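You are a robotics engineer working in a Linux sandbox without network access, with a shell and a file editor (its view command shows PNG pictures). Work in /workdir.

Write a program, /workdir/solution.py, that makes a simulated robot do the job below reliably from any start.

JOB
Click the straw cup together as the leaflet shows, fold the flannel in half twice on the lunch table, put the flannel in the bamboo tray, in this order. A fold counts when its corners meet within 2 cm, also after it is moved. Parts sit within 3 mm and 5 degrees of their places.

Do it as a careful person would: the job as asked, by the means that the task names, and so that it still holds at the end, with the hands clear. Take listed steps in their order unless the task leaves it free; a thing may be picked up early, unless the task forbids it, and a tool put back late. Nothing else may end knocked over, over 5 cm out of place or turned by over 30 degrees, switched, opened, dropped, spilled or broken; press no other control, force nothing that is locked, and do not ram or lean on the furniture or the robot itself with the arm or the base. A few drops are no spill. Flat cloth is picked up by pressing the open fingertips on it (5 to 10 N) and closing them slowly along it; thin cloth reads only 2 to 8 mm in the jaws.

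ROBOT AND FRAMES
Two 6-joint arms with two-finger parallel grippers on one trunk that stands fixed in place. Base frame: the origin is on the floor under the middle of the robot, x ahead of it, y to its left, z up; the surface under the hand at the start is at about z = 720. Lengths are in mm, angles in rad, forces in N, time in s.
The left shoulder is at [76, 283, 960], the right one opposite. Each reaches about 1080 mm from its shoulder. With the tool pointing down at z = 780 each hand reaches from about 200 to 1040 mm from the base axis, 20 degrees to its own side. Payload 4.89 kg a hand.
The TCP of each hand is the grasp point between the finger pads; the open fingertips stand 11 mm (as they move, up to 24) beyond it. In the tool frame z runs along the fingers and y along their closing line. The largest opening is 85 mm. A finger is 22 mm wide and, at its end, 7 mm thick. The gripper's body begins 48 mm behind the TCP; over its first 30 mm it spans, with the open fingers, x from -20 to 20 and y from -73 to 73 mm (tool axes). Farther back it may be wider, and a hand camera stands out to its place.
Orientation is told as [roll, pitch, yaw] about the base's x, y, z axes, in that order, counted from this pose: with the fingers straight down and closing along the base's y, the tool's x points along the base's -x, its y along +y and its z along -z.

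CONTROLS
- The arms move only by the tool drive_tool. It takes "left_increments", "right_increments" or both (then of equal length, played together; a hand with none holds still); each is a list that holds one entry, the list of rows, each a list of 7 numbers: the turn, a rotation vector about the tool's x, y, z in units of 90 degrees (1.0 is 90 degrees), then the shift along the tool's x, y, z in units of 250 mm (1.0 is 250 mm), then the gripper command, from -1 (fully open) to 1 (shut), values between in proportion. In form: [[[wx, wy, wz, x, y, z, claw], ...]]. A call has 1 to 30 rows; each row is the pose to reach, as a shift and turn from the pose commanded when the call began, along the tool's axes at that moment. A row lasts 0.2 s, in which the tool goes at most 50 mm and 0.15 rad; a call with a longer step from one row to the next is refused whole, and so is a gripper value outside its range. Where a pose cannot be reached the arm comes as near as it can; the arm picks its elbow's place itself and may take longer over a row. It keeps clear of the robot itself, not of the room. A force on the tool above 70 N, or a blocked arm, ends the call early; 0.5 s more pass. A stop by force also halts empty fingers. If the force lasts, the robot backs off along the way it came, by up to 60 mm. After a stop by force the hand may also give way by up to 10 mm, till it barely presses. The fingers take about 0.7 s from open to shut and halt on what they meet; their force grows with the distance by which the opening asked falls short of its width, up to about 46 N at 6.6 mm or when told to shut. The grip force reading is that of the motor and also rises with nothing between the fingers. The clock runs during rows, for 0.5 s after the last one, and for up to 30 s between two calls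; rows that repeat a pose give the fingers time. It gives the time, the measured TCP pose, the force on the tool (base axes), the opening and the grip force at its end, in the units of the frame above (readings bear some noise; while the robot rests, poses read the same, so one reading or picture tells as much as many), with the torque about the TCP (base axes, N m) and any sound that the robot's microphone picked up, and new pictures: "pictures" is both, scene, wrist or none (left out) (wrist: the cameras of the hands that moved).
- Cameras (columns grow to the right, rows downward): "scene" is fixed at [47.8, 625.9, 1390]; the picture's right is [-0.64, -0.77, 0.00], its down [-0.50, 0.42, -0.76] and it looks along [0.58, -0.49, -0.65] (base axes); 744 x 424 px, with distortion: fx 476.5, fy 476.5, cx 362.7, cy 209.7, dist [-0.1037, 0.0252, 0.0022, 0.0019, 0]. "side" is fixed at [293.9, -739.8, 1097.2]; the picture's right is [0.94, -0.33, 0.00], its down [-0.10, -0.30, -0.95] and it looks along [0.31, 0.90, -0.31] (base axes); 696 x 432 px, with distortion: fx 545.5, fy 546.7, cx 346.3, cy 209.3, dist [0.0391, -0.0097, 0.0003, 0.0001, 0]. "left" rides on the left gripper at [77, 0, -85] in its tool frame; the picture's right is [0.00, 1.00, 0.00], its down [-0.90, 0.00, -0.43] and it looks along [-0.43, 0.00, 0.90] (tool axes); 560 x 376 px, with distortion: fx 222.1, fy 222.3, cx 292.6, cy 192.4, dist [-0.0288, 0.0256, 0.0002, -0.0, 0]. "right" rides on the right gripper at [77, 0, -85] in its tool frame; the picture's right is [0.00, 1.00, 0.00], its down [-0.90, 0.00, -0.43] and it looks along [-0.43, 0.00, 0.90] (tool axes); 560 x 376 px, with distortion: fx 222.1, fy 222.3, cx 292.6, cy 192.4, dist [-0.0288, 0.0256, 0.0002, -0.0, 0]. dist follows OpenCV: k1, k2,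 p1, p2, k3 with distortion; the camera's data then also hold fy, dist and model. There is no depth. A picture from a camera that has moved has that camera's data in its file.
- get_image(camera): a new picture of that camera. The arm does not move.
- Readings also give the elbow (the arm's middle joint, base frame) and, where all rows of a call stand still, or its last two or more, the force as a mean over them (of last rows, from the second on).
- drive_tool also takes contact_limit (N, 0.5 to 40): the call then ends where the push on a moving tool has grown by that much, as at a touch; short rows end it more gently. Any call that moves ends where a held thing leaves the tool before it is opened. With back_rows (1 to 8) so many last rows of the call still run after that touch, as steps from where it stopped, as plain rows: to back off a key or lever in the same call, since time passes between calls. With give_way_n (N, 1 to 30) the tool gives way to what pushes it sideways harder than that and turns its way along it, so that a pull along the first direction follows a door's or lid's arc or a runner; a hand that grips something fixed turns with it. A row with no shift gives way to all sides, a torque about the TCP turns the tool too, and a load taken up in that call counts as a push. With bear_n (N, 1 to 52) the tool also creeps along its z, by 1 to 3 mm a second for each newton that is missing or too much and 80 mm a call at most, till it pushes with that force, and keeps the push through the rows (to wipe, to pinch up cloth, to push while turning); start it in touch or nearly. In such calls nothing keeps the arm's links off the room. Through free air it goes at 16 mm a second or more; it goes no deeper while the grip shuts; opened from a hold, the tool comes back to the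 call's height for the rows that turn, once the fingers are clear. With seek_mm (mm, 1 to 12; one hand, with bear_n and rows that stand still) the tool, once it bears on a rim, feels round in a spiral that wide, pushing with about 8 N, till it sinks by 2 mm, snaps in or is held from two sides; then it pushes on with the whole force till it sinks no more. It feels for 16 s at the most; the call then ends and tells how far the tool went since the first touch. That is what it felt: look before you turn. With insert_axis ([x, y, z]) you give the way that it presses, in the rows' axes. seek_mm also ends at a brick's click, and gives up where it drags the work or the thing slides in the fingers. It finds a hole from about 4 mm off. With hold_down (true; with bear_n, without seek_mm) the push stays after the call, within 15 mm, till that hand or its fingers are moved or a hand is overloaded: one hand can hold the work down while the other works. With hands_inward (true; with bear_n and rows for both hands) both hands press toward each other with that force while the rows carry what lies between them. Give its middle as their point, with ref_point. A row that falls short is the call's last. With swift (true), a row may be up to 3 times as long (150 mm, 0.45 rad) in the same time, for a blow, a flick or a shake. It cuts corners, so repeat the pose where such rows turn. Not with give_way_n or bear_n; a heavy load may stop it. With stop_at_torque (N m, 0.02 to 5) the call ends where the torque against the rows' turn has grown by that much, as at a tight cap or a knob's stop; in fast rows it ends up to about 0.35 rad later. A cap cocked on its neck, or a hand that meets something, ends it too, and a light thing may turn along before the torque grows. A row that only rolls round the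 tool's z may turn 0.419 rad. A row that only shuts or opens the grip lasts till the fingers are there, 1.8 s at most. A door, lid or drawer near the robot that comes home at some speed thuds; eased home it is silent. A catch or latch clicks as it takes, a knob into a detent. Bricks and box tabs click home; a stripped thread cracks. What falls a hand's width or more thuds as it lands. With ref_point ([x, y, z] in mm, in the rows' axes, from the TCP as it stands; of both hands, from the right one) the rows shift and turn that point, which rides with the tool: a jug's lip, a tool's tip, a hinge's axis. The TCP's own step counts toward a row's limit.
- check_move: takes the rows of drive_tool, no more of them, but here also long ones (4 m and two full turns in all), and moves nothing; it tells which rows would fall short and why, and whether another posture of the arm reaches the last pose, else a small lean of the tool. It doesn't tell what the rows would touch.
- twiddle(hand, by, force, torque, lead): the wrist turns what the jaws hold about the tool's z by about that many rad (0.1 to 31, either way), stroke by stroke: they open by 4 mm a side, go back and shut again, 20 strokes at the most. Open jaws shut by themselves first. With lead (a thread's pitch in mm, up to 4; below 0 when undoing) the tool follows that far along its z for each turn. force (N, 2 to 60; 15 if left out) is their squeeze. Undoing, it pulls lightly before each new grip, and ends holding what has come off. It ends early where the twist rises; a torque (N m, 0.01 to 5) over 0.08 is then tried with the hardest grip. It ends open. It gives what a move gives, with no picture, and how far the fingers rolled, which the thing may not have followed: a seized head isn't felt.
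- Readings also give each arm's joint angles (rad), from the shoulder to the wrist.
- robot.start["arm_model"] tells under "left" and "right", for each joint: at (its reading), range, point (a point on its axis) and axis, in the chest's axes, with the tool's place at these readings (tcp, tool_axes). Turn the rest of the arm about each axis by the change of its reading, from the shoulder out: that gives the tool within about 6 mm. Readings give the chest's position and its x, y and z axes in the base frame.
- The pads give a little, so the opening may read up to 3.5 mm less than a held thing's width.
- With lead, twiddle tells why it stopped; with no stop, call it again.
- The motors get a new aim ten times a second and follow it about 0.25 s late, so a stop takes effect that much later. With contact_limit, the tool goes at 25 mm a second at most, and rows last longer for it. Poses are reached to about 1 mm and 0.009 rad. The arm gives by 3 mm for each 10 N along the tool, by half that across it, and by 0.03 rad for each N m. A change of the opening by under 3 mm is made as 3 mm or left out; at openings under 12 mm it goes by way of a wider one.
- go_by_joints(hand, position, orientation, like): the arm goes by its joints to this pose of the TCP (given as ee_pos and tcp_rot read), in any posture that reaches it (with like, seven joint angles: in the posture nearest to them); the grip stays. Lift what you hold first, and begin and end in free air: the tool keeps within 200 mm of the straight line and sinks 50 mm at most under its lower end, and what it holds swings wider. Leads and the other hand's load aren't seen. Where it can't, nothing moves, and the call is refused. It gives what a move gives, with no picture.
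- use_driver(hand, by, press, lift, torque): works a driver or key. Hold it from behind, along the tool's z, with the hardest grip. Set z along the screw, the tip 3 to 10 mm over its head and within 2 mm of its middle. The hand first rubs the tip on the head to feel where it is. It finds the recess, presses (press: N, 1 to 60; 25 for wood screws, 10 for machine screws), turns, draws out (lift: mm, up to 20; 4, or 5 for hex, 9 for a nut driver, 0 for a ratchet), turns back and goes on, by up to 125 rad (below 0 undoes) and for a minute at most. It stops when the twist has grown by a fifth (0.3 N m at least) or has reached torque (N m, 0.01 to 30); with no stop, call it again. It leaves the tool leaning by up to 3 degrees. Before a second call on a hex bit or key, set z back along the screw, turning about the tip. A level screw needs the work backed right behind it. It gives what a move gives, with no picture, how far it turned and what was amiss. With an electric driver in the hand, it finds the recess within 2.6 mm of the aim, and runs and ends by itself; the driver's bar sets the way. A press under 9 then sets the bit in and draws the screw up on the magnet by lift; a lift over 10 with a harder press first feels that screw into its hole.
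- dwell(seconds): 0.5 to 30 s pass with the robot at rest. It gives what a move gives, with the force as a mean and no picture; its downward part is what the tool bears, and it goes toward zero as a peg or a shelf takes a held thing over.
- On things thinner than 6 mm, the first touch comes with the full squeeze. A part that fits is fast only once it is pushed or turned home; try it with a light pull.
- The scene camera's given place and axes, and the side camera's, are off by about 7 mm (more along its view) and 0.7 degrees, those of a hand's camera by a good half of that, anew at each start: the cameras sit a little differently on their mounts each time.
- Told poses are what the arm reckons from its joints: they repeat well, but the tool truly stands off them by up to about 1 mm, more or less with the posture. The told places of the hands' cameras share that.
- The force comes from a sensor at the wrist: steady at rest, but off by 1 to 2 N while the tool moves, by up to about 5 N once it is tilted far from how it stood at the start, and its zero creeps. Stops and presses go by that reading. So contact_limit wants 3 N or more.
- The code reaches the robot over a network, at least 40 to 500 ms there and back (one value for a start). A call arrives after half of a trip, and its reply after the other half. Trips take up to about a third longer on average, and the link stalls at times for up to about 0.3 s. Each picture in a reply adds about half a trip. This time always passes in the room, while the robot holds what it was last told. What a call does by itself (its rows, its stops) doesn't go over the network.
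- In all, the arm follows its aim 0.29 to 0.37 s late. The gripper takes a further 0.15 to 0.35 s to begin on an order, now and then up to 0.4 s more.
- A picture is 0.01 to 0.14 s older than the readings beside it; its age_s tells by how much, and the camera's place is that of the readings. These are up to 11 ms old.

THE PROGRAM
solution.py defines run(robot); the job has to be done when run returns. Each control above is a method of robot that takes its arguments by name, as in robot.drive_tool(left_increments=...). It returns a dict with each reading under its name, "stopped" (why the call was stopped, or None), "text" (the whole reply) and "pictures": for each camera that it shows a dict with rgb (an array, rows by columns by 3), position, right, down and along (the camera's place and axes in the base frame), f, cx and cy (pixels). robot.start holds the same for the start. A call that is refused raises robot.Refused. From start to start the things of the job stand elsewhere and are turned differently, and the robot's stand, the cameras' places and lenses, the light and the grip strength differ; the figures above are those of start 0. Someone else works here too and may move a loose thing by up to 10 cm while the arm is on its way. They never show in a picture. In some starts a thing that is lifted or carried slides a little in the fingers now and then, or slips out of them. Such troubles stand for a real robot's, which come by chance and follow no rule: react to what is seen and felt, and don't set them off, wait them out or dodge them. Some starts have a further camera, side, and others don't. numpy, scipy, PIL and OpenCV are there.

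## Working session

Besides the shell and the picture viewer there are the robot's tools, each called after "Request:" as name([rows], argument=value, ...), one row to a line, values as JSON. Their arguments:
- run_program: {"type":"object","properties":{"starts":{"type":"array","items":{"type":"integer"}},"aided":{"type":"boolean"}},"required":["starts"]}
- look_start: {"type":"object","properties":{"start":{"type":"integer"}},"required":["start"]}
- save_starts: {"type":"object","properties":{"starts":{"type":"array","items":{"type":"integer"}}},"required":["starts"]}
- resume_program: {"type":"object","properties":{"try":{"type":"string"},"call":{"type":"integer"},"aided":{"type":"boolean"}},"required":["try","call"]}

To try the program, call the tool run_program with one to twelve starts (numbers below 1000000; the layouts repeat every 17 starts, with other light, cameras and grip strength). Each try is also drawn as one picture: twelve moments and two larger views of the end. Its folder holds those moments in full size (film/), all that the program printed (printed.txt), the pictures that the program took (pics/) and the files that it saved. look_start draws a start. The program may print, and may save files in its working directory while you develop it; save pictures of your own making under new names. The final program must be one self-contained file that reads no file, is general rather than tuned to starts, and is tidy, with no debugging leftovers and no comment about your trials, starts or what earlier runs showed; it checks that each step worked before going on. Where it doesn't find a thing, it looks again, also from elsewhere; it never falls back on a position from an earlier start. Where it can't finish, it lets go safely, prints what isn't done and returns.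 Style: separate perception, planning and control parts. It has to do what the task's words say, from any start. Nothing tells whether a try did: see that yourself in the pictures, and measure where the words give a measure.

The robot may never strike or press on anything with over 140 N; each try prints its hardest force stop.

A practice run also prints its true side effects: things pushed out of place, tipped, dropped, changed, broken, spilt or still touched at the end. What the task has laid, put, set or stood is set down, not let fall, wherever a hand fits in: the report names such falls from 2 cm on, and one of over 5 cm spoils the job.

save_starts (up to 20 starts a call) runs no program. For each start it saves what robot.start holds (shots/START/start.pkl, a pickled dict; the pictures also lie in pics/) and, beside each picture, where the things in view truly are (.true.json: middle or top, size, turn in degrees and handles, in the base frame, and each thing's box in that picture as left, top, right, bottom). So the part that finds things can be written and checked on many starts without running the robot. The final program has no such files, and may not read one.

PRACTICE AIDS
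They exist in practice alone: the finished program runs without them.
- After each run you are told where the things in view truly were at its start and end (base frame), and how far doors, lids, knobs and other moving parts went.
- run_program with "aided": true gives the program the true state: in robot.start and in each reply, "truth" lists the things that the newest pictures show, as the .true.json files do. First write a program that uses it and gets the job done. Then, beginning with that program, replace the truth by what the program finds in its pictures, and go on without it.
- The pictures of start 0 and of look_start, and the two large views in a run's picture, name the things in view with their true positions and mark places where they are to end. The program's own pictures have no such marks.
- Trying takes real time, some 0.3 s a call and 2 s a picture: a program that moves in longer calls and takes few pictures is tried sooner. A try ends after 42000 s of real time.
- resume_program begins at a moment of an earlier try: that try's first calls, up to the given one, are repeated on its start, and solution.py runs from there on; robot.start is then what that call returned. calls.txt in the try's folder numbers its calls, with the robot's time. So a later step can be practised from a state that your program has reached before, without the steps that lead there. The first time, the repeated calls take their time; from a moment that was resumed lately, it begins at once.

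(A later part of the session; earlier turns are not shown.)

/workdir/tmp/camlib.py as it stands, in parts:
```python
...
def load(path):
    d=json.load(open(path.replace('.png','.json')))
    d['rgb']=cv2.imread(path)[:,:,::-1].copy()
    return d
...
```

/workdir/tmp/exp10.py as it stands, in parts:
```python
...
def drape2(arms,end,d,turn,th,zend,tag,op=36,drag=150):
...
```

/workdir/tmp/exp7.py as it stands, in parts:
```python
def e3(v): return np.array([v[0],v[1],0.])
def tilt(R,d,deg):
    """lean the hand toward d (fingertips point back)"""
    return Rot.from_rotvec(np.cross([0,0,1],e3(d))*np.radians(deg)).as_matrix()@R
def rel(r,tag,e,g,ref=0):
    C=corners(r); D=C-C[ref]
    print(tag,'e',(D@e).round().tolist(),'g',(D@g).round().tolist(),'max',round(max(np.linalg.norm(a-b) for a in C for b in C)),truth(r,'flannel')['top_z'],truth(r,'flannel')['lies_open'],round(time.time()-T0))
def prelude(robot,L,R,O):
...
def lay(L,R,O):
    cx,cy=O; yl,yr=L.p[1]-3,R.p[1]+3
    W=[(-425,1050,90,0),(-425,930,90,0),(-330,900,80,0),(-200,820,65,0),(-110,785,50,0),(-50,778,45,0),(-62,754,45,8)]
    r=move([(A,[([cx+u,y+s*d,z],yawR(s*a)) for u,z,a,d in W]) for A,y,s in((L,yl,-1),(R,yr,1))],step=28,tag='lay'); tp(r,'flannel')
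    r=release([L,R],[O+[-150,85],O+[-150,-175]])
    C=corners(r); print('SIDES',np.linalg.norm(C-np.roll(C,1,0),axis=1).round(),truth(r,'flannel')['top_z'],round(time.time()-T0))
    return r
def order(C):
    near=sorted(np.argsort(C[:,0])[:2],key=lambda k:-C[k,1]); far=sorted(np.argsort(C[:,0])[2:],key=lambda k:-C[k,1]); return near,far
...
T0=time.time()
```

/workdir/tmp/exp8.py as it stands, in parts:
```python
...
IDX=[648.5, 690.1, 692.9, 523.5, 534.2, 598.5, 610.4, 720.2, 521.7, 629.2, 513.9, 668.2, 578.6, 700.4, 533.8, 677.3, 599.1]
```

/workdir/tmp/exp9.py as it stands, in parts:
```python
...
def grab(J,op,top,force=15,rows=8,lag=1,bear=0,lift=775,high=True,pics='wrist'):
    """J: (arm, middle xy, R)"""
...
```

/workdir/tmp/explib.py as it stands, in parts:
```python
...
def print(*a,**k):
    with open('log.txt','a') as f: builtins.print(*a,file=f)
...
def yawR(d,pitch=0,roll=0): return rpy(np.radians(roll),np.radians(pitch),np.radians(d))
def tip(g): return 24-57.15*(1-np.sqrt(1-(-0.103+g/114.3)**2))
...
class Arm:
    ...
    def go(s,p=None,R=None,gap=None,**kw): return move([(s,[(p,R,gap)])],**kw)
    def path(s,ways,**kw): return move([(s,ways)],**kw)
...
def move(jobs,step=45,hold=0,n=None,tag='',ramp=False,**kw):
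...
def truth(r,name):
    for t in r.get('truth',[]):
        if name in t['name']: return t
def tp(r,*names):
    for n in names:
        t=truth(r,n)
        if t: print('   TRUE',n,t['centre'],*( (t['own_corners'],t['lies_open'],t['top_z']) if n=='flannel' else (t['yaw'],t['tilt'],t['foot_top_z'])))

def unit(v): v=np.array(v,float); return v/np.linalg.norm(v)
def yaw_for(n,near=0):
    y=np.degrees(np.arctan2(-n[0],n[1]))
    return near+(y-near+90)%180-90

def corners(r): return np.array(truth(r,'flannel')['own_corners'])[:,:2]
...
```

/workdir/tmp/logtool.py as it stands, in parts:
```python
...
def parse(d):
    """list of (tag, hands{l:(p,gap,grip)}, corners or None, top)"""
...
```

```bash
cd /workdir; cat tmp/exp8.py tmp/exp9.py tmp/exp10.py; tail -60 solution.py
```

```text
def away(L,R,O):
    R.go([O[0]-200,O[1]-400,960],yawR(0))
def fold1B(r,L,R,O,delta=4,inset=40,op=70):
    C=corners(r); near,far=order(C)
    f=unit(C[near].mean(0)-C[far].mean(0)); e=unit(C[near[0]]-C[near[1]])
    jobs=[(A,(C[a]+C[b])/2-sg*e*inset-f*(op/2-delta),f,yaw_for(f,-90*sg)) for A,a,b,sg in zip((L,R),near,far,(1,-1))]
    ok,r=pinch(jobs,op=op,din=op)
    if not all(ok): return
    r=move([(A,[([*(A.p[:2]+f*70),900],)]) for A in(L,R)],step=25,pictures='both',tag='hang'); tp(r,'flannel')
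    W=[(10,870),(60,835),(130,795),(170,770),(175,762)]
    r=move([(A,[([*(A.p[:2]-f*d),z],) for d,z in W]) for A in(L,R)],step=25,pictures='wrist',tag='fold'); tp(r,'flannel')
    r=release([L,R],[O+[-170,85],O+[-170,-175]])
    C=corners(r); print('FOLD1',delta,inset,op,[(round(float((C[a]-C[b])@f)),round(float((C[a]-C[b])@e))) for a,b in zip(far,near)],truth(r,'flannel')['top_z'],truth(r,'flannel')['lies_open'],round(time.time()-T0))
    return r
def fold2B(robot,r,L,R,O,goff,delta=4):
    C=corners(r); ids=sorted(range(4),key=lambda k:-C[k,1]); cl=C[ids[:2]].mean(0); cr=C[ids[2:]].mean(0); e=unit(cl-cr); g=np.array([e[1],-e[0]])
    y=yaw_for(e,0); a=(cl+cr)/2-e*delta
    if goff:
        away(L,R,O); arms=[L]; jobs=[(L,a+g*goff-e*40,e,y)]
    else:
        arms=[L,R]; RL=tilt(yawR(y-180),g,12); RR=tilt(yawR(y),-g,12)
        move([(L,[([*(a+g*140+e*120),900],yawR(y-90)),([*(a+g*140+e*60),860],RL)]),(R,[([*(a-e*120),900],yawR(y)),([*(a-e*60),860],RR)])],tag='pre')
        jobs=[(L,a+g*115-e*40,e,RL),(R,a+g*22-e*40,e,RR)]
    ok,r=pinch(jobs,op=80,din=80,force=10,top=738)
    if not all(ok): return
    r=move([(A,[([*(A.p[:2]-e*100),900],)]) for A in arms],step=25,pictures='both',tag='hang'); tp(r,'flannel')
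    W=[(10,870),(60,837),(130,800),(170,778),(175,770)]
    r=move([(A,[([*(A.p[:2]+e*d),z],) for d,z in W]) for A in arms],step=25,pictures='both',tag='fold2'); tp(r,'flannel')
    end=np.mean([A.p[:2] for A in arms],0)
    r=move([(A,[(None,None,36),(A.p+[0,0,1],),(A.p+[0,0,2],),(A.p+[0,0,3],),(A.p+[0,0,60],)]) for A in arms],tag='release')
    if not goff:
        move([(L,[(L.p+[30,100,70],yawR(-90),85)]),(R,[(R.p+[0,-300,100],yawR(0),85)])])
    r=L.go([*(a+g*60),930],yawR(y,10),85,pictures='both'); tp(r,'flannel')
    rel(r,f'FOLD2 goff {goff} delta {delta}',e,g); print('   spine-end',(corners(r)-end)@e)
    return r,e
def carryB(robot,r,L,e,din,goff,roll,hz=800):
    g=np.array([e[1],-e[0]]); C=corners(r); m=np.array(truth(r,'flannel')['centre'][:2])
    T=truth(r,'bamboo') or truth(L.go(L.p+[0,150,30],pictures='both'),'bamboo'); tc=np.array(T['centre'][:2])
    y=yaw_for(e,0); spine=m+e*68+g*goff
    ok,r=pinch([(L,spine,-e,y)],op=84,din=din,force=10,top=755,roll=roll,shift=1,lift=hz)
    ds=[np.array([np.cos(t),np.sin(t)]) for t in np.radians(T['yaw']+90*np.arange(4))]; d=max(ds,key=lambda d:d@unit(tc-L.p[:2]))
    y2=yaw_for(d,0); p0=L.p[:2]; p1=tc+d*60+np.array([d[1],-d[0]])*goff; D=np.linalg.norm(p1-p0); Rr=yawR(y).T@L.R; ways=[]
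    for s in np.linspace(0,1,11)[1:]:
        P=(1-s)**3*p0+3*(1-s)**2*s*(p0+e*D/3)+3*(1-s)*s*s*(p1-d*D/2.5)+s**3*p1
        t=(1-s)**2*e*D/3+2*(1-s)*s*(p1-d*D/2.5-p0-e*D/3)+s*s*d*D/2.5
        ways.append(([*P,hz+10 if s<.85 else hz],yawR(yaw_for(t,0))@Rr))
    ways.append(([*p1,778],))
    r=L.path(ways,step=25,pictures='both',tag='tray'); tp(r,'flannel')
    r=L.path([(None,None,40),(L.p+[0,0,1],),(L.p+[0,0,2],),(L.p+[0,0,3],),(L.p+[0,0,60],),([*tc,930],yawR(y2,10),85)],pictures='both',tag='release'); tp(r,'flannel')
    rel(r,f'TRAY din {din} goff {goff} roll {roll}',d,np.array([d[1],-d[0]])); print('   at',((np.array(truth(r,'flannel')['centre'][:2])-tc)@np.array([d,[d[1],-d[0]]]).T).round(),np.array(truth(r,'bamboo')['centre'][:2])-tc)
IDX=[648.5, 690.1, 692.9, 523.5, 534.2, 598.5, 610.4, 720.2, 521.7, 629.2, 513.9, 668.2, 578.6, 700.4, 533.8, 677.3, 599.1]
PV={0:dict(force=9,rows=4,lag=0),1:dict(force=15,rows=8,lag=1),2:dict(bear=8,rows=10),3:dict(force=25,rows=6,lag=1),4:dict(force=8,rows=10,lag=1.3)}
def tcp(c,R,g,z): return np.r_[c[:2],z]-R[:,2]*tip(g)
def grab(J,op,top,force=15,rows=8,lag=1,bear=0,lift=775,high=True,pics='wrist'):
    """J: (arm, middle xy, R)"""
    move([(a,([([*a.p[:2],max(a.p[2],810)],None,op),([*c,830],R)] if high else [([*a.p[:2],max(a.p[2],top+30)],R,op)])+[(tcp(c,R,op,top+6),)]) for a,c,R in J],tag='above',**({'pictures':pics} if high else {}))
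    for a,c,R in J: a.go(tcp(c,R,op,714),step=4,contact_limit=3.5,tag='touch')
    zt=[(a.m+R[:,2]*tip(op))[2] for a,c,R in J]
    gs=list(np.linspace(op,14,rows+1))[1:]+[0,0]
    if bear:
        r=move([(a,[(None,None,op)]*3+[(None,None,g) for g in gs]) for a,c,R in J],hold=1,tag='close',bear_n=bear)
    else:
        gz=np.interp(np.arange(len(gs))-lag,np.arange(-1,len(gs)),[op]+gs)
        r=move([(a,[(tcp(c,R,op,z0-.3*force+.5),None,op),(tcp(c,R,op,z0-.3*force),None,op)]+[(tcp(c,R,h,z0-.3*force+0.05*i),None,g) for i,(g,h) in enumerate(zip(gs,gz))]) for (a,c,R),z0 in zip(J,zt)],hold=1,tag='close')
    r=move([(a,[([*c,lift],)]) for a,c,R in J],step=15,pictures=pics,tag='lift'); tp(r,'flannel')
    return r,zt
def ungrab(J,op,zt):
    gs=[14,14]+list(np.linspace(14,op,7))[1:]+[op]; gz=[6,10]+gs[1:-1]
    r=move([(a,[(tcp(c,R,6,z0+4),None,0),(tcp(c,R,6,z0),None,0)]+[(tcp(c,R,h,z0-2.5+.05*i),None,g) for i,(g,h) in enumerate(zip(gs,gz))]+[(tcp(c,R,op,z0-2),),(tcp(c,R,op,z0-1.5),),(tcp(c,R,op,z0+25),)]) for (a,c,R),z0 in zip(J,zt)],step=15,tag='ungrab'); tp(r,'flannel')
    return r
def drape(arms,end,d,th,zend,tag,op=36):
    """hang, then lay down trailing behind the hands, whose middle ends at end"""
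    mid=np.mean([A.p[:2] for A in arms],0); W=[(-175,900,0),(-168,870,0),(-120,838,.15),(-60,zend+25,.6),(-20,zend+6,.95),(0,zend,1)]
    def way(A,s,z,k,R0_):
        Rk=tilt(R0_,d,th*k); return (np.r_[end+off[A]+d*s,z-24]-Rk[:,2]*24,Rk)
    off={A:A.p[:2]-mid for A in arms}; Rs={A:A.R for A in arms}
    r=move([(A,[way(A,*W[0],Rs[A])]) for A in arms],step=25,pictures='both',tag='hang'); tp(r,'flannel'); print('HANG',np.array(truth(r,'flannel')['own_corners'])[:,2])
    r=move([(A,[way(A,*w,Rs[A]) for w in W[1:]]) for A in arms],step=25,pictures='both',tag=tag); tp(r,'flannel')
    return move([(A,[(None,None,op),(A.p+[0,0,1],),(A.p+[0,0,2],),(A.p+[0,0,3],),(A.p-A.R[:,2]*45+[0,0,5],),(A.p-A.R[:,2]*45+[0,0,70],Rs[A])]) for A in arms],tag='release')
def fold1C(r,L,R,O,trials,th,inset=36,op=76):
    for i,v in enumerate(trials):
        C=corners(r); near,far=order(C)
        f=unit(C[near].mean(0)-C[far].mean(0)); e=unit(C[near[0]]-C[near[1]]); g=np.array([e[1],-e[0]])
        J=[(A,C[a]+unit(C[b]-C[a])*(np.linalg.norm(C[b]-C[a])+292)/4-sg*e*inset,yawR(yaw_for(g,-90*sg))) for A,a,b,sg in zip((L,R),near,far,(1,-1))]
        r,zt=grab(J,op,727,high=i==0,**PV[v])
        print('TRY1',v,((corners(r)-C)@g).round(),[r[h+'_finger_gap'] for h in('left','right')],np.round(zt,1))
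        if i<len(trials)-1: r=ungrab(J,op,zt); print('   BACK',((corners(r)-C)@g).round(),truth(r,'flannel')['top_z'])
    drape([L,R],O+[-290,-45],-g,th,766 if th<20 else 775,'fold1')
    r=move([(A,[([*(O+p),930],yawR(0,15),85)]) for A,p in((L,[-170,85]),(R,[-170,-175]))],pictures='both'); tp(r,'flannel')
    C=corners(r); print('FOLD1',th,[(round(float((C[a]-C[b])@g)),round(float((C[a]-C[b])@e))) for a,b in zip(far,near)],truth(r,'flannel')['top_z'],truth(r,'flannel')['lies_open'],round(time.time()-T0))
    return r
def fold2C(r,L,R,O,trials,th,op=78):
    away(L,R,O)
    for i,(v,goff) in enumerate(trials):
        C=corners(r); ids=sorted(range(4),key=lambda k:-C[k,1]); e=unit(C[3]-C[2]); g=np.array([e[1],-e[0]]); y=yaw_for(e,0)
        a=(C[2]+C[3])/2-g*goff; J=[(L,a,yawR(y))]
        r,zt=grab(J,op,738,high=i==0,**PV[v],lift=780)
        print('TRY2',v,goff,((corners(r)-C)@e).round(),r['left_finger_gap'],np.round(zt,1))
        if i<len(trials)-1: r=ungrab(J,op,zt); print('   BACK',((corners(r)-C)@e).round(),truth(r,'flannel')['top_z'])
    drape([L],a+e*60,e,th,800,'fold2',45)
    r=L.go([*a,930],yawR(y,10),85,pictures='both'); tp(r,'flannel')
    rel(r,f'FOLD2 goff {goff} th {th}',e,g)
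    return r,e
def carryC(robot,r,L,e,mode,dist):
    C=corners(r); m=np.array(truth(r,'flannel')['centre'][:2]); n=unit(m-C.mean(0))
    T=truth(r,'bamboo') or truth(L.go(L.p+[0,150,30],pictures='both'),'bamboo'); tc=np.array(T['centre'][:2])
    if mode=='closed': h=n; a=m+n*(92-dist)
    else: h=-n; a=C.mean(0)+n*dist
    rel(r,'BEFORE',h,np.array([h[1],-h[0]]))
    ang=lambda v:np.degrees(np.arctan2(v[1],v[0]))
    y=ang(h) if mode!='closed' else ang(h)-180
    r,zt=grab([(L,a,yawR(y))],84,765 if mode=='closed' else 750,force=10,rows=6,lag=1,lift=785)
    print('CARRY',mode,dist,r['left_finger_gap'],zt)
    ds=[np.array([np.cos(t),np.sin(t)]) for t in np.radians(T['yaw']+45+90*np.arange(4))]
    d=max(ds,key=lambda d:d@(np.array([-.3,1]) if mode=='closed' else np.array([1,1])))
    y2=y+(ang(d)-ang(h)+180)%360-180; p1=tc+d*(95-dist)
    if mode=='closed':
        p0=L.p[:2]; D=np.linalg.norm(p1-p0); ways=[]; tail=p0-h*80
        for s in np.linspace(0,1,13)[1:]:
            P=(1-s)**3*p0+3*(1-s)**2*s*(p0+h*20)+3*(1-s)*s*s*(p1-d*D/2)+s**3*p1
            t=unit(P-tail); tail=P-t*80
            ways.append(([*P,795],yawR(ang(t)-180)))
    else:
        ways=[([*(a+h*30),860],),([*(a+h*30),950],),([*(p1-d*200),950],yawR(y2)),([*(p1-d*190),900],),([*(p1-d*120),840],),([*(p1-d*50),795],)]
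    r=L.path(ways+[([*p1,765],)],step=25,pictures='both',tag='tray'); tp(r,'flannel')
    r=L.path([(None,None,70),(L.p+[0,0,1],),(L.p+[0,0,2],),(L.p+[0,0,3],),(L.p+[0,0,4],),(L.p+[0,0,60],),([*tc,930],yawR(0,10),85)],pictures='both',tag='release'); tp(r,'flannel')
    rel(r,f'TRAY  ',d,np.array([d[1],-d[0]])); print('   at',((np.array(truth(r,'flannel')['centre'][:2])-tc)@np.array([d,[d[1],-d[0]]]).T).round(),np.array(truth(r,'bamboo')['centre'][:2])-tc)
def rot2(v,deg):
    c,s=np.cos(np.radians(deg)),np.sin(np.radians(deg)); return np.array([c*v[0]-s*v[1],s*v[0]+c*v[1]])
def ang(v): return np.degrees(np.arctan2(v[1],v[0]))
def drape2(arms,end,d,turn,th,zend,tag,op=36,drag=150):
    tips={A:A.p+A.R[:,2]*24 for A in arms}; mid=np.mean([t[:2] for t in tips.values()],0)
    off={A:rot2(tips[A][:2]-mid,turn) for A in arms}; Rs={A:Rot.from_euler('z',turn,degrees=True).as_matrix()@A.R for A in arms}
    W=[(-drag,875,0),(-drag+5,846,0),(-drag+50,814,.1),(-55,max(zend+8,782),.5),(-18,zend+3,.95),(0,zend,1)]
    def way(A,s,z,k):
        Rk=tilt(Rs[A],d,th*k); return (np.r_[end+off[A]+d*s,z]-Rk[:,2]*24,Rk)
    def part(A,f):
        Rk=Rot.from_euler('z',turn*f,degrees=True).as_matrix()@A.R
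        return (np.r_[mid+(end-d*drag-mid)*f+rot2(tips[A][:2]-mid,turn*f),875]-Rk[:,2]*24,Rk)
    r=move([(A,[part(A,f) for f in(0,.25,.5,.75,1)]) for A in arms],step=30,pictures='both',tag='hang'); tp(r,'flannel'); print('HANG',np.array(truth(r,'flannel')['own_corners'])[:,2])
    r=move([(A,[way(A,*w) for w in W[1:]]) for A in arms],step=25,pictures='both',tag=tag); tp(r,'flannel')
    return move([(A,[(None,None,op),(A.p+[0,0,1],),(A.p+[0,0,2],),(A.p+[0,0,3],),(A.p-A.R[:,2]*45+[0,0,5],),(A.p-A.R[:,2]*45+[0,0,70],Rs[A])]) for A in arms],tag='release')
def fold1D(r,L,R,O,th,inset=36,op=76):
    C=corners(r); near,far=order(C)
    e=unit(C[near[0]]-C[near[1]]); g=np.array([e[1],-e[0]])
    J=[(A,C[a]+unit(C[b]-C[a])*(np.linalg.norm(C[b]-C[a])+292)/4-sg*e*inset,yawR(yaw_for(g,-90*sg))) for A,a,b,sg in zip((L,R),near,far,(1,-1))]
    r,zt=grab(J,op,727,force=10,rows=6,lag=1)
    print('TRY1',((corners(r)-C)@g).round(),[r[h+'_finger_gap'] for h in('left','right')],np.round(zt,1))
    line=unit(L.p[:2]-R.p[:2]); g=unit([1,1]); e=unit([-1,1])
    drape2([L,R],O+[-235,-110],-g,135-ang(line),th,752 if th<50 else 765,'fold1',drag=140)
    r=move([(A,[([*(O+p),930],yawR(0,15),85)]) for A,p in((L,[-160,60]),(R,[-140,-200]))],pictures='both'); tp(r,'flannel')
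    C=corners(r); print('FOLD1',th,inset,[(round(float((C[a]-C[b])@g)),round(float((C[a]-C[b])@e))) for a,b in zip(far,near)],truth(r,'flannel')['top_z'],truth(r,'flannel')['lies_open'],round(time.time()-T0))
    return r
def fold2D(r,L,R,O,goff,th,op=78,two=False):
    C=corners(r); e=unit(C[3]-C[2]); g=np.array([e[1],-e[0]]); y=yaw_for(e,-135); a=(C[2]+C[3])/2
    if two:
        arms=[L,R]; RL=tilt(yawR(y),g,12); RR=tilt(yawR(y+180),-g,12)
        move([(L,[([*(a+g*30+e*40),880],RL)]),(R,[([*(a-g*150-e*40),880],RR)])],tag='pre')
        J=[(L,a-g*goff,RL),(R,a-g*118,RR)]
    else:
        away(L,R,O); arms=[L]; J=[(L,a-g*goff,yawR(y))]
    r,zt=grab(J,op,738,force=12,rows=6,lag=1,lift=780)
    print('TRY2',two,goff,((corners(r)-C)@e).round(),[r[A.hand+'_finger_gap'] for A in arms],np.round(zt,1))
    d=unit([-1,1]); gm=np.mean([(a-c)@g for _,c,_ in J])
    drape2(arms,O+[-255,15]+unit([1,1])*(68-gm),d,135-ang(e),th,776,'fold2',45)
    if two: move([(L,[(L.p+[60,60,50],)]),(R,[(R.p+[30,-300,100],yawR(0),85)])])
    r=L.go([*(O+[-170,-40]),930],yawR(0,10),85,pictures='both'); tp(r,'flannel')
    rel(r,f'FOLD2 goff {goff} th {th}',d,np.array([d[1],-d[0]]))
    return r
def carryD(robot,r,L,dist,op,low):
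    C=corners(r); m=np.array(truth(r,'flannel')['centre'][:2]); h=unit(C.mean(0)-m)
    T=truth(r,'bamboo') or truth(L.go(L.p+[0,150,30],pictures='both'),'bamboo'); tc=np.array(T['centre'][:2])
    a=C.mean(0)-h*dist
    rel(r,'BEFORE',h,np.array([h[1],-h[0]]))
    y=ang(h)
    r,zt=grab([(L,a,yawR(y))],op,750,force=10,rows=6,lag=1,lift=780)
    print('CARRY',dist,op,low,r['left_finger_gap'],zt)
    ds=[np.array([np.cos(t),np.sin(t)]) for t in np.radians(T['yaw']+45+90*np.arange(4))]
    d=max(ds,key=lambda d:d@np.array([1,1])); p1=tc+d*(100-dist)
    if low:
        p0=L.p[:2]; ways=[]; tail=p0-h*70
        for s in np.linspace(0,1,15)[1:]:
            P=(1-s)**3*p0+3*(1-s)**2*s*(p0+rot2(h,50)*90)+3*(1-s)*s*s*(p1-d*260)+s**3*p1
            t=unit(P-tail); tail=P-t*70
            ways.append(([*P,790],yawR(ang(t))))
    else:
        ways=[([*(a-h*10),860],),([*(a-h*40),950],),([*(p1-d*180),950],yawR(ang(d))),([*(p1-d*170),900],),([*(p1-d*110),840],),([*(p1-d*50),795],)]
    r=L.path(ways+[([*p1,760],)],step=25,pictures='both',tag='tray'); tp(r,'flannel')
    r=L.path([(None,None,75),(L.p+[0,0,1],),(L.p+[0,0,2],),(L.p+[0,0,3],),(L.p+[0,0,4],),(L.p+[0,0,60],),([*tc,930],yawR(0,10),85)],pictures='both',tag='release'); tp(r,'flannel')
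    rel(r,f'TRAY  ',d,np.array([d[1],-d[0]])); print('   at',((np.array(truth(r,'flannel')['centre'][:2])-tc)@np.array([d,[d[1],-d[0]]]).T).round(),np.array(truth(r,'bamboo')['centre'][:2])-tc)
    return move([(A,[(None,None,op),(A.p+[0,0,1],),(A.p+[0,0,2],),(A.p+[0,0,3],),(A.p-A.R[:,2]*45+[0,0,5],),(A.p-A.R[:,2]*45+[0,0,70],Rs[A])]) for A in arms],tag='release')
def fold1D(r,L,R,O,th,inset=36,op=76):
    C=corners(r); near,far=order(C)
    e=unit(C[near[0]]-C[near[1]]); g=np.array([e[1],-e[0]])
    J=[(A,C[a]+unit(C[b]-C[a])*(np.linalg.norm(C[b]-C[a])+292)/4-sg*e*inset,yawR(yaw_for(g,-90*sg))) for A,a,b,sg in zip((L,R),near,far,(1,-1))]
    r,zt=grab(J,op,727,force=10,rows=6,lag=1)
    print('TRY1',((corners(r)-C)@g).round(),[r[h+'_finger_gap'] for h in('left','right')],np.round(zt,1))
    line=unit(L.p[:2]-R.p[:2]); g=unit([1,1]); e=unit([-1,1])
    drape2([L,R],O+[-235,-110],-g,135-ang(line),th,752 if th<50 else 765,'fold1',drag=140)
    r=move([(A,[([*(O+p),930],yawR(0,15),85)]) for A,p in((L,[-160,60]),(R,[-140,-200]))],pictures='both'); tp(r,'flannel')
    C=corners(r); print('FOLD1',th,inset,[(round(float((C[a]-C[b])@g)),round(float((C[a]-C[b])@e))) for a,b in zip(far,near)],truth(r,'flannel')['top_z'],truth(r,'flannel')['lies_open'],round(time.time()-T0))
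    return r
def fold2D(r,L,R,O,goff,th,op=78,two=False):
    C=corners(r); e=unit(C[3]-C[2]); g=np.array([e[1],-e[0]]); y=yaw_for(e,-135); a=(C[2]+C[3])/2
    if two:
        arms=[L,R]; RL=tilt(yawR(y),g,12); RR=tilt(yawR(y+180),-g,12)
        move([(L,[([*(a+g*30+e*40),880],RL)]),(R,[([*(a-g*150-e*40),880],RR)])],tag='pre')
        J=[(L,a-g*goff,RL),(R,a-g*118,RR)]
    else:
        away(L,R,O); arms=[L]; J=[(L,a-g*goff,yawR(y))]
    r,zt=grab(J,op,738,force=12,rows=6,lag=1,lift=780)
    print('TRY2',two,goff,((corners(r)-C)@e).round(),[r[A.hand+'_finger_gap'] for A in arms],np.round(zt,1))
    d=unit([-1,1]); gm=np.mean([(a-c)@g for _,c,_ in J])
    drape2(arms,O+[-255,15]+unit([1,1])*(68-gm),d,135-ang(e),th,776,'fold2',45)
    if two: move([(L,[(L.p+[60,60,50],)]),(R,[(R.p+[30,-300,100],yawR(0),85)])])
    r=L.go([*(O+[-170,-40]),930],yawR(0,10),85,pictures='both'); tp(r,'flannel')
    rel(r,f'FOLD2 goff {goff} th {th}',d,np.array([d[1],-d[0]]))
    return r
def carryD(robot,r,L,dist,op,low):
    C=corners(r); m=np.array(truth(r,'flannel')['centre'][:2]); h=unit(C.mean(0)-m)
    T=truth(r,'bamboo') or truth(L.go(L.p+[0,150,30],pictures='both'),'bamboo'); tc=np.array(T['centre'][:2])
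    a=C.mean(0)-h*dist
    rel(r,'BEFORE',h,np.array([h[1],-h[0]]))
    y=ang(h)
    r,zt=grab([(L,a,yawR(y))],op,750,force=10,rows=6,lag=1,lift=780)
    print('CARRY',dist,op,low,r['left_finger_gap'],zt)
    ds=[np.array([np.cos(t),np.sin(t)]) for t in np.radians(T['yaw']+45+90*np.arange(4))]
    d=max(ds,key=lambda d:d@np.array([1,1])); p1=tc+d*(100-dist)
    if low:
        p0=L.p[:2]; ways=[]; tail=p0-h*70
        for s in np.linspace(0,1,15)[1:]:
            P=(1-s)**3*p0+3*(1-s)**2*s*(p0+rot2(h,50)*90)+3*(1-s)*s*s*(p1-d*260)+s**3*p1
            t=unit(P-tail); tail=P-t*70
            ways.append(([*P,790],yawR(ang(t))))
    else:
        ways=[([*(a-h*10),860],),([*(a-h*40),950],),([*(p1-d*180),950],yawR(ang(d))),([*(p1-d*170),900],),([*(p1-d*110),840],),([*(p1-d*50),795],)]
    r=L.path(ways+[([*p1,760],)],step=25,pictures='both',tag='tray'); tp(r,'flannel')
    r=L.path([(None,None,75),(L.p+[0,0,1],),(L.p+[0,0,2],),(L.p+[0,0,3],),(L.p+[0,0,4],),(L.p+[0,0,60],),([*tc,930],yawR(0,10),85)],pictures='both',tag='release'); tp(r,'flannel')
    rel(r,f'TRAY  ',d,np.array([d[1],-d[0]])); print('   at',((np.array(truth(r,'flannel')['centre'][:2])-tc)@np.array([d,[d[1],-d[0]]]).T).round(),np.array(truth(r,'bamboo')['centre'][:2])-tc)
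def run(robot):
    k=int(np.argmin(np.abs(np.array(IDX)-robot.start['left_ee_pos'][0])))
    k=[0,2,3,4,5,6,7,8,9,10,11,13].index(k)
    L=Arm(robot,'left');R=Arm(robot,'right')
    O=np.array(truth(robot.start,'lunch table')['top'][:2])
    if not prelude(robot,L,R,O): return
    r=lay(L,R,O)
    if truth(r,'flannel')['lies_open']<0.9: return
    r=fold1D(r,L,R,O,[45,70][k//6])
    r=fold2D(r,L,R,O,[22,36,22,55][k%4],80,two=k%2==0)
    carryD(robot,r,L,*[(35,84,0),(35,84,1),(26,70,1)][k%3])
```

```bash
cd /workdir; cat > tmp/an11.py <<'E'
import sys,re,numpy as np,ast
def states(d):
    out=[];tag=None
    for l in open(d+'/log.txt'):
        if l.startswith('   TRUE flannel'):
            m=re.match(r'   TRUE flannel (\[.*?\]) (\[\[.*\]\]) (\S+) (\S+)',l)
            out.append((tag,np.array(ast.literal_eval(m[1])),np.array(ast.literal_eval(m[2])),float(m[3]),float(m[4])))
        elif re.match(r'^\S* ?[lr] \[',l): tag=l.split(' ')[0]
    return out
if __name__=='__main__':
  for d in sys.argv[1:]:
    S=states(d); print(d)
    i=[k for k,s in enumerate(S) if s[0]=='fold1'][0]
    for tag,m,C,lo,tz in S[i-3:i+2]:
        e=(C[0]+C[3]-C[1]-C[2]); e[2]=0; e/=np.linalg.norm(e); g=np.array([e[1],-e[0],0]); B=np.array([g,e,[0,0,1]])
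        print('  ',tag,(B@(C[3]-C[0])).round(),(B@(C[2]-C[1])).round(),'w',round((C[0]-C[1])@e),round((C[3]-C[2])@e),C[:,2],tz)
E
python3 tmp/an11.py runs/010_start{3,5,6,10,11,13}; grep FOLD1 runs/009_start*/log.txt; python3 - <<'E'
import json
t=json.load(open('/workdir/shots/0/pics/000_scene.true.json'))
for x in (t if isinstance(t,list) else t.get('things',t)):
    if 'flannel' in str(x): print(x)
E
```

```text
runs/010_start3
   release [286. -16.   5.] [280. -10.  -1.] w 291 285 [723. 724. 723. 728.] 733.0
   lift [207.  -9.   5.] [206.  -9.  -1.] w 294 294 [723. 724. 723. 728.] 768.0
   hang [ 13. -11.   3.] [ 22. -12.   1.] w 289 291 [763. 763. 764. 766.] 893.0
   fold1 [  8. -13.  10.] [  9. -10.   5.] w 295 291 [723. 723. 728. 733.] 770.0
    [  8. -13.   9.] [ 8. -9.  5.] w 295 291 [723. 723. 728. 732.] 747.0
runs/010_start5
   release [286. -14.   4.] [280.  -7.  -1.] w 290 284 [723. 724. 723. 727.] 732.0
   lift [206.  -9.   4.] [203.  -8.  -1.] w 293 292 [723. 724. 723. 727.] 768.0
   hang [ 14. -12.   2.] [ 19. -13.   2.] w 287 288 [763. 763. 765. 765.] 892.0
   fold1 [  9. -13.  10.] [  5. -11.   4.] w 294 292 [723. 723. 727. 733.] 769.0
    [  9. -13.  10.] [  6. -10.   4.] w 294 291 [723. 723. 727. 733.] 746.0
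runs/010_start6
   release [289. -15.   5.] [284.  -6.  -1.] w 293 284 [723. 724. 723. 728.] 731.0
   lift [205.  -9.   5.] [205.  -7.  -1.] w 295 293 [723. 724. 723. 728.] 768.0
   hang [ 12. -11.   3.] [ 20. -13.   2.] w 288 290 [763. 762. 764. 766.] 892.0
   fold1 [  6. -11.  10.] [ 8. -8.  5.] w 296 293 [723. 723. 728. 733.] 770.0
    [  6. -11.  10.] [ 8. -8.  5.] w 297 293 [723. 723. 728. 733.] 745.0
runs/010_start10
   release [286. -12.   5.] [281.  -7.  -1.] w 291 285 [723. 724. 723. 728.] 735.0
   lift [208. -11.   5.] [204.  -9.  -1.] w 294 292 [723. 724. 723. 728.] 767.0
   hang [ 17. -11.   1.] [ 19. -14.   2.] w 285 289 [763. 762. 764. 764.] 892.0
   fold1 [  9. -14.  10.] [ 6. -9.  5.] w 296 291 [723. 723. 728. 733.] 783.0
    [  8. -13.  10.] [  5. -10.   5.] w 295 292 [723. 723. 728. 733.] 753.0
runs/010_start11
   release [291. -15.   5.] [281.  -5.  -1.] w 294 284 [723. 724. 723. 728.] 731.0
   lift [209. -10.   5.] [204.  -8.  -1.] w 294 293 [723. 724. 723. 728.] 768.0
   hang [ 10. -12.   1.] [ 16. -12.   2.] w 289 289 [764. 762. 764. 765.] 892.0
   fold1 [  8. -13.   9.] [ 6. -9.  5.] w 296 291 [723. 723. 728. 732.] 783.0
    [  7. -13.   9.] [ 6. -8.  5.] w 296 291 [723. 723. 728. 732.] 749.0
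runs/010_start13
   release [286. -13.   5.] [282.  -8.  -1.] w 291 285 [723. 724. 723. 728.] 733.0
   lift [206.  -9.   5.] [204.  -8.  -1.] w 294 292 [723. 724. 723. 728.] 768.0
   hang [ 11. -10.   3.] [ 19. -13.   1.] w 288 291 [764. 763. 764. 767.] 892.0
   fold1 [ 7. -9. 11.] [  5. -10.   5.] w 293 294 [723. 723. 728. 734.] 783.0
    [  7. -10.  10.] [  5. -10.   5.] w 294 294 [723. 723. 728. 733.] 752.0
runs/009_start10/log.txt:FOLD1 45 [(5, -8), (6, -7)] 746.0 0.5 1641
runs/009_start11/log.txt:FOLD1 45 [(-44, -29), (-68, -28)] 741.0 0.6 1603
runs/009_start13/log.txt:FOLD1 45 [(-58, 20), (12, 20)] 741.0 0.54 1575
runs/009_start2/log.txt:FOLD1 45 [(-60, 28), (-3, 6)] 747.0 0.54 1533
runs/009_start3/log.txt:FOLD1 45 [(17, -34), (-36, -26)] 748.0 0.51 1530
runs/009_start4/log.txt:FOLD1 45 [(-73, 15), (12, 28)] 745.0 0.53 1752
runs/009_start6/log.txt:FOLD1 45 [(-58, 28), (13, 30)] 742.0 0.55 1656
runs/009_start8/log.txt:FOLD1 45 [(1, -3), (13, 15)] 751.0 0.46 1528
runs/009_start9/log.txt:FOLD1 45 [(4, -24), (-41, -20)] 756.0 0.51 1647
{'name': 'flannel', 'centre': [595.0, 195.0, 738.0], 'corners': [[757.0, 214.0, 723.0], [760.0, 241.0, 727.0], [561.0, 301.0, 725.0], [488.0, 127.0, 736.0]], 'top_z': 775.0, 'own_corners': [[499.0, 207.0, 723.0], [582.0, 133.0, 723.0], [771.0, 226.0, 723.0], [561.0, 301.0, 725.0]], 'lies_open': 0.38, 'box': [284, 205, 416, 277]}
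```

```bash
cd /workdir; cat > tmp/exp11.py <<'E'
def fpose(Q,R,s,g):
    """TCP that puts the inner tip edge of the finger on side s (sign along tool y) at Q"""
    return np.array(Q,float)-R[:,1]*s*g/2-R[:,2]*tip(g)
def fold1E(r,L,R,O,th,inset=36,op=76):
    C=corners(r); near,far=order(C)
    e=unit(C[near[0]]-C[near[1]]); g=np.array([e[1],-e[0]])
    J=[(A,(C[a]+C[b])/2+g*2-sg*e*inset,yawR(yaw_for(g,-90*sg))) for A,a,b,sg in zip((L,R),near,far,(1,-1))]
    r,zt=grab(J,op,727,force=10,rows=6,lag=1,pics='none')
    print('TRY1',((corners(r)-C)@g).round(),[r[h+'_finger_gap'] for h in('left','right')],np.round(zt,1))
    drape2([L,R],O+[-295,-45],-g,0,th,752,'fold1',drag=140)
    r=move([(A,[([*(O+p),930],yawR(0,15),85)]) for A,p in((L,[-170,135]),(R,[-200,-175]))],pictures='both'); tp(r,'flannel')
    C=corners(r); print('FOLD1',th,inset,[(round(float((C[a]-C[b])@g)),round(float((C[a]-C[b])@e))) for a,b in zip(far,near)],truth(r,'flannel')['top_z'],truth(r,'flannel')['lies_open'],round(time.time()-T0))
    return r
def valley(r,L,R,O,op=60,sin=66,goff=55,roll=3,th=35,h=12,over=0,H=65,force=11):
    C=corners(r); e=unit(C[3]+C[0]-C[2]-C[1]); g=np.array([e[1],-e[0]]); y=yaw_for(e,0)
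    L.go([O[0]-150,O[1]+400,960],yawR(0))
    edge=(C[0]+C[3])/2-g*goff; far=(C[1]+C[2])/2-g*goff; Q=edge-e*sin
    R0_=yawR(y); s=-np.sign(R0_[:2,1]@e); Rp=tilt(R0_,e,roll)
    R.path([(fpose([*Q,830],Rp,s,op),Rp,op),(fpose([*Q,745],Rp,s,op),)],tag='above',pictures='wrist')
    R.go(fpose([*Q,714],Rp,s,op),step=4,contact_limit=3.5,tag='touch')
    zt=(R.m+Rp[:,1]*s*op/2+Rp[:,2]*tip(op))[2]; z=zt-.3*force
    gs=list(np.linspace(op,14,7))[1:]+[0,0]; gz=[op]+gs[:5]+[10,10]
    R.path([(fpose([*Q,z+.5],Rp,s,op),),(fpose([*Q,z],Rp,s,op),)]+[(fpose([*Q,z+.05*i],Rp,s,k),None,q) for i,(q,k) in enumerate(zip(gs,gz))],hold=1,tag='close')
    r=R.go(fpose([*Q,750],Rp,s,10),step=15,pictures='both',tag='lift'); tp(r,'flannel'); print('TRY2',((corners(r)-C)@e).round(),((corners(r)-C)@g).round(),r['right_finger_gap'],round(zt,1))
    E=far+e*(sin-over); ways=[]
    for t in np.linspace(0,1,9)[1:]:
        Rk=tilt(R0_,-e,-roll+(th+roll)*min(1,t*1.3)); z=750+(732+h-750)*t+(H-12)*np.sin(np.pi*t)
        ways.append((fpose([*(Q+(E-Q)*(1-np.cos(np.pi*t))/2),z],Rk,s,10),Rk))
    r=R.path(ways,step=20,pictures='both',tag='fold2'); tp(r,'flannel'); rel(r,'HELD',e,g,1)
    T=np.r_[E,732+h]; gs=[14,30,45,60,75,75,75]; gz=[10,14,30,45,60,75,75]
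    r=R.path([(fpose(T+[0,0,.05*i],Rk,s,k),None,q) for i,(q,k) in enumerate(zip(gs,gz))],pictures='both',tag='open'); tp(r,'flannel'); rel(r,'OPEN',e,g,1)
    r=R.path([(fpose(T-e3(e)*(sin*.6)+[0,0,10],Rk,s,75),),(fpose(T-e3(e)*(sin+25)+[0,0,30],Rk,s,75),),(fpose(T-e3(e)*(sin+25)+[0,0,100],Rk,s,75),),([*(far+e*70-g*40),930],yawR(0,10),85)],step=20,pictures='both',tag='release'); tp(r,'flannel')
    print('   static moved',((corners(r)-C)[1:3]@np.array([e,g]).T).round().tolist(),'z',np.array(truth(r,'flannel')['own_corners'])[:,2])
    rel(r,f'FOLD2 op {op} sin {sin} goff {goff} th {th} h {h}',e,g,1)
    return r,e
def scoop(r,L,R,O,e,din=50,phi=45,goff=0,op=84):
    g=np.array([e[1],-e[0]]); m=np.array(truth(r,'flannel')['centre'][:2]); C=corners(r)
    R.go([O[0]-200,O[1]-400,960],yawR(0))
    T=truth(r,'bamboo') or truth(L.go(L.p+[0,0,5],pictures='both'),'bamboo'); tc=np.array(T['centre'][:2])
    print('   spine?',(m-C.mean(0))@e,(np.array(truth(r,'flannel')['corners'])[:,:2]-m)@e)
    y=yaw_for(e,0); R0_=yawR(y); s=np.sign(R0_[:2,1]@e); Q=m+e*(68-din)+g*goff
    def pose(k,zi):
        a=min(phi,np.degrees(np.arcsin(min(1,(zi-719.5)/(k+7))))); Rk=tilt(R0_,e,a); return fpose([*Q,zi],Rk,-s,k),Rk
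    p,Rk=pose(op,739); L.path([(p+[0,0,100],Rk,op),(p+[0,0,25],)],tag='above',pictures='both')
    L.go(p-[0,0,8],step=4,contact_limit=4,tag='touch'); zi=(L.m-Rk[:,1]*s*op/2+Rk[:,2]*tip(op))[2]-1.5
    gs=[74,64,54,46,38,32,26,20,14,0,0]; gz=[op]+gs[:8]+[16,16]
    r=L.path([(*pose(k,zi),q) for q,k in zip(gs,gz)],hold=1,tag='close',pictures='both'); tp(r,'flannel')
    r=L.go(L.p+[0,0,25],step=10,tag='lift',pictures='both'); tp(r,'flannel'); print('SCOOP',din,phi,round(zi,1),r['left_finger_gap'],((corners(r)-C)@e).round())
    ds=[np.array([np.cos(t),np.sin(t)]) for t in np.radians(T['yaw']+90*np.arange(4))]; d=max(ds,key=lambda d:d@unit(tc-Q))
    Rr=R0_.T@L.R; p0=Q; p1=tc+d*(62-din)+np.array([d[1],-d[0]])*goff; D=np.linalg.norm(p1-p0); ways=[]
    for t in np.linspace(0,1,11)[1:]:
        P=(1-t)**3*p0+3*(1-t)**2*t*(p0+e*D/3)+3*(1-t)*t*t*(p1-d*D/2.5)+t**3*p1
        v=(1-t)**2*e*D/3+2*(1-t)*t*(p1-d*D/2.5-p0-e*D/3)+t*t*d*D/2.5
        Rk=yawR(yaw_for(v,0))@Rr; ways.append((fpose([*P,zi+(35 if t<.85 else 25)],Rk,-s,16),Rk))
    E=np.r_[p1,zi+11]; ways.append((fpose(E,Rk,-s,16),))
    r=L.path(ways,step=22,pictures='both',tag='tray'); tp(r,'flannel'); rel(r,'HELDT',d,np.array([d[1],-d[0]]),1)
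    low=L.p+Rk[:,1]*s*8+Rk[:,2]*tip(16); gs=[14,28,40,50,50,50]; gz=[16,16,28,40,50,50]
    r=L.path([(fpose(low+[0,0,.05*i],Rk,s,k),None,q) for i,(q,k) in enumerate(zip(gs,gz))]+[(fpose(low+e3(d)*18+[0,0,12],Rk,s,50),),(fpose(low+e3(d)*40+[0,0,60],Rk,s,50),),([*tc,930],yawR(0,10),85)],step=20,pictures='both',tag='release'); tp(r,'flannel')
    rel(r,f'TRAY din {din} phi {phi}',d,np.array([d[1],-d[0]]),1); print('   at',((np.array(truth(r,'flannel')['centre'][:2])-tc)@np.array([d,[d[1],-d[0]]]).T).round(),np.array(truth(r,'bamboo')['centre'][:2])-tc)
E
cat tmp/explib.py tmp/exp7.py tmp/exp8.py tmp/exp9.py tmp/exp10.py tmp/exp11.py > solution.py; cat >> solution.py <<'E'
def run(robot):
    k=int(np.argmin(np.abs(np.array(IDX)-robot.start['left_ee_pos'][0])))
    k=[0,2,3,4,5,6,7,8,9,10,11,13].index(k)
    L=Arm(robot,'left');R=Arm(robot,'right')
    O=np.array(truth(robot.start,'lunch table')['top'][:2])
    if not prelude(robot,L,R,O): return
    r=lay(L,R,O)
    if truth(r,'flannel')['lies_open']<0.9: return
    r=fold1E(r,L,R,O,45)
    P=[dict(op=58,sin=66,roll=2),dict(op=76,sin=70,roll=5),dict(op=60,sin=48,roll=7),dict(op=76,sin=90,roll=0)][k%4]
    r,e=valley(r,L,R,O,th=[10,35,55][k//4],**P)
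    scoop(r,L,R,O,e,din=[45,60][k%2],phi=[45,30,55][k%3])
E
python3 -c "import ast;ast.parse(open('/workdir/solution.py').read())"
```

```text
(no output)
```

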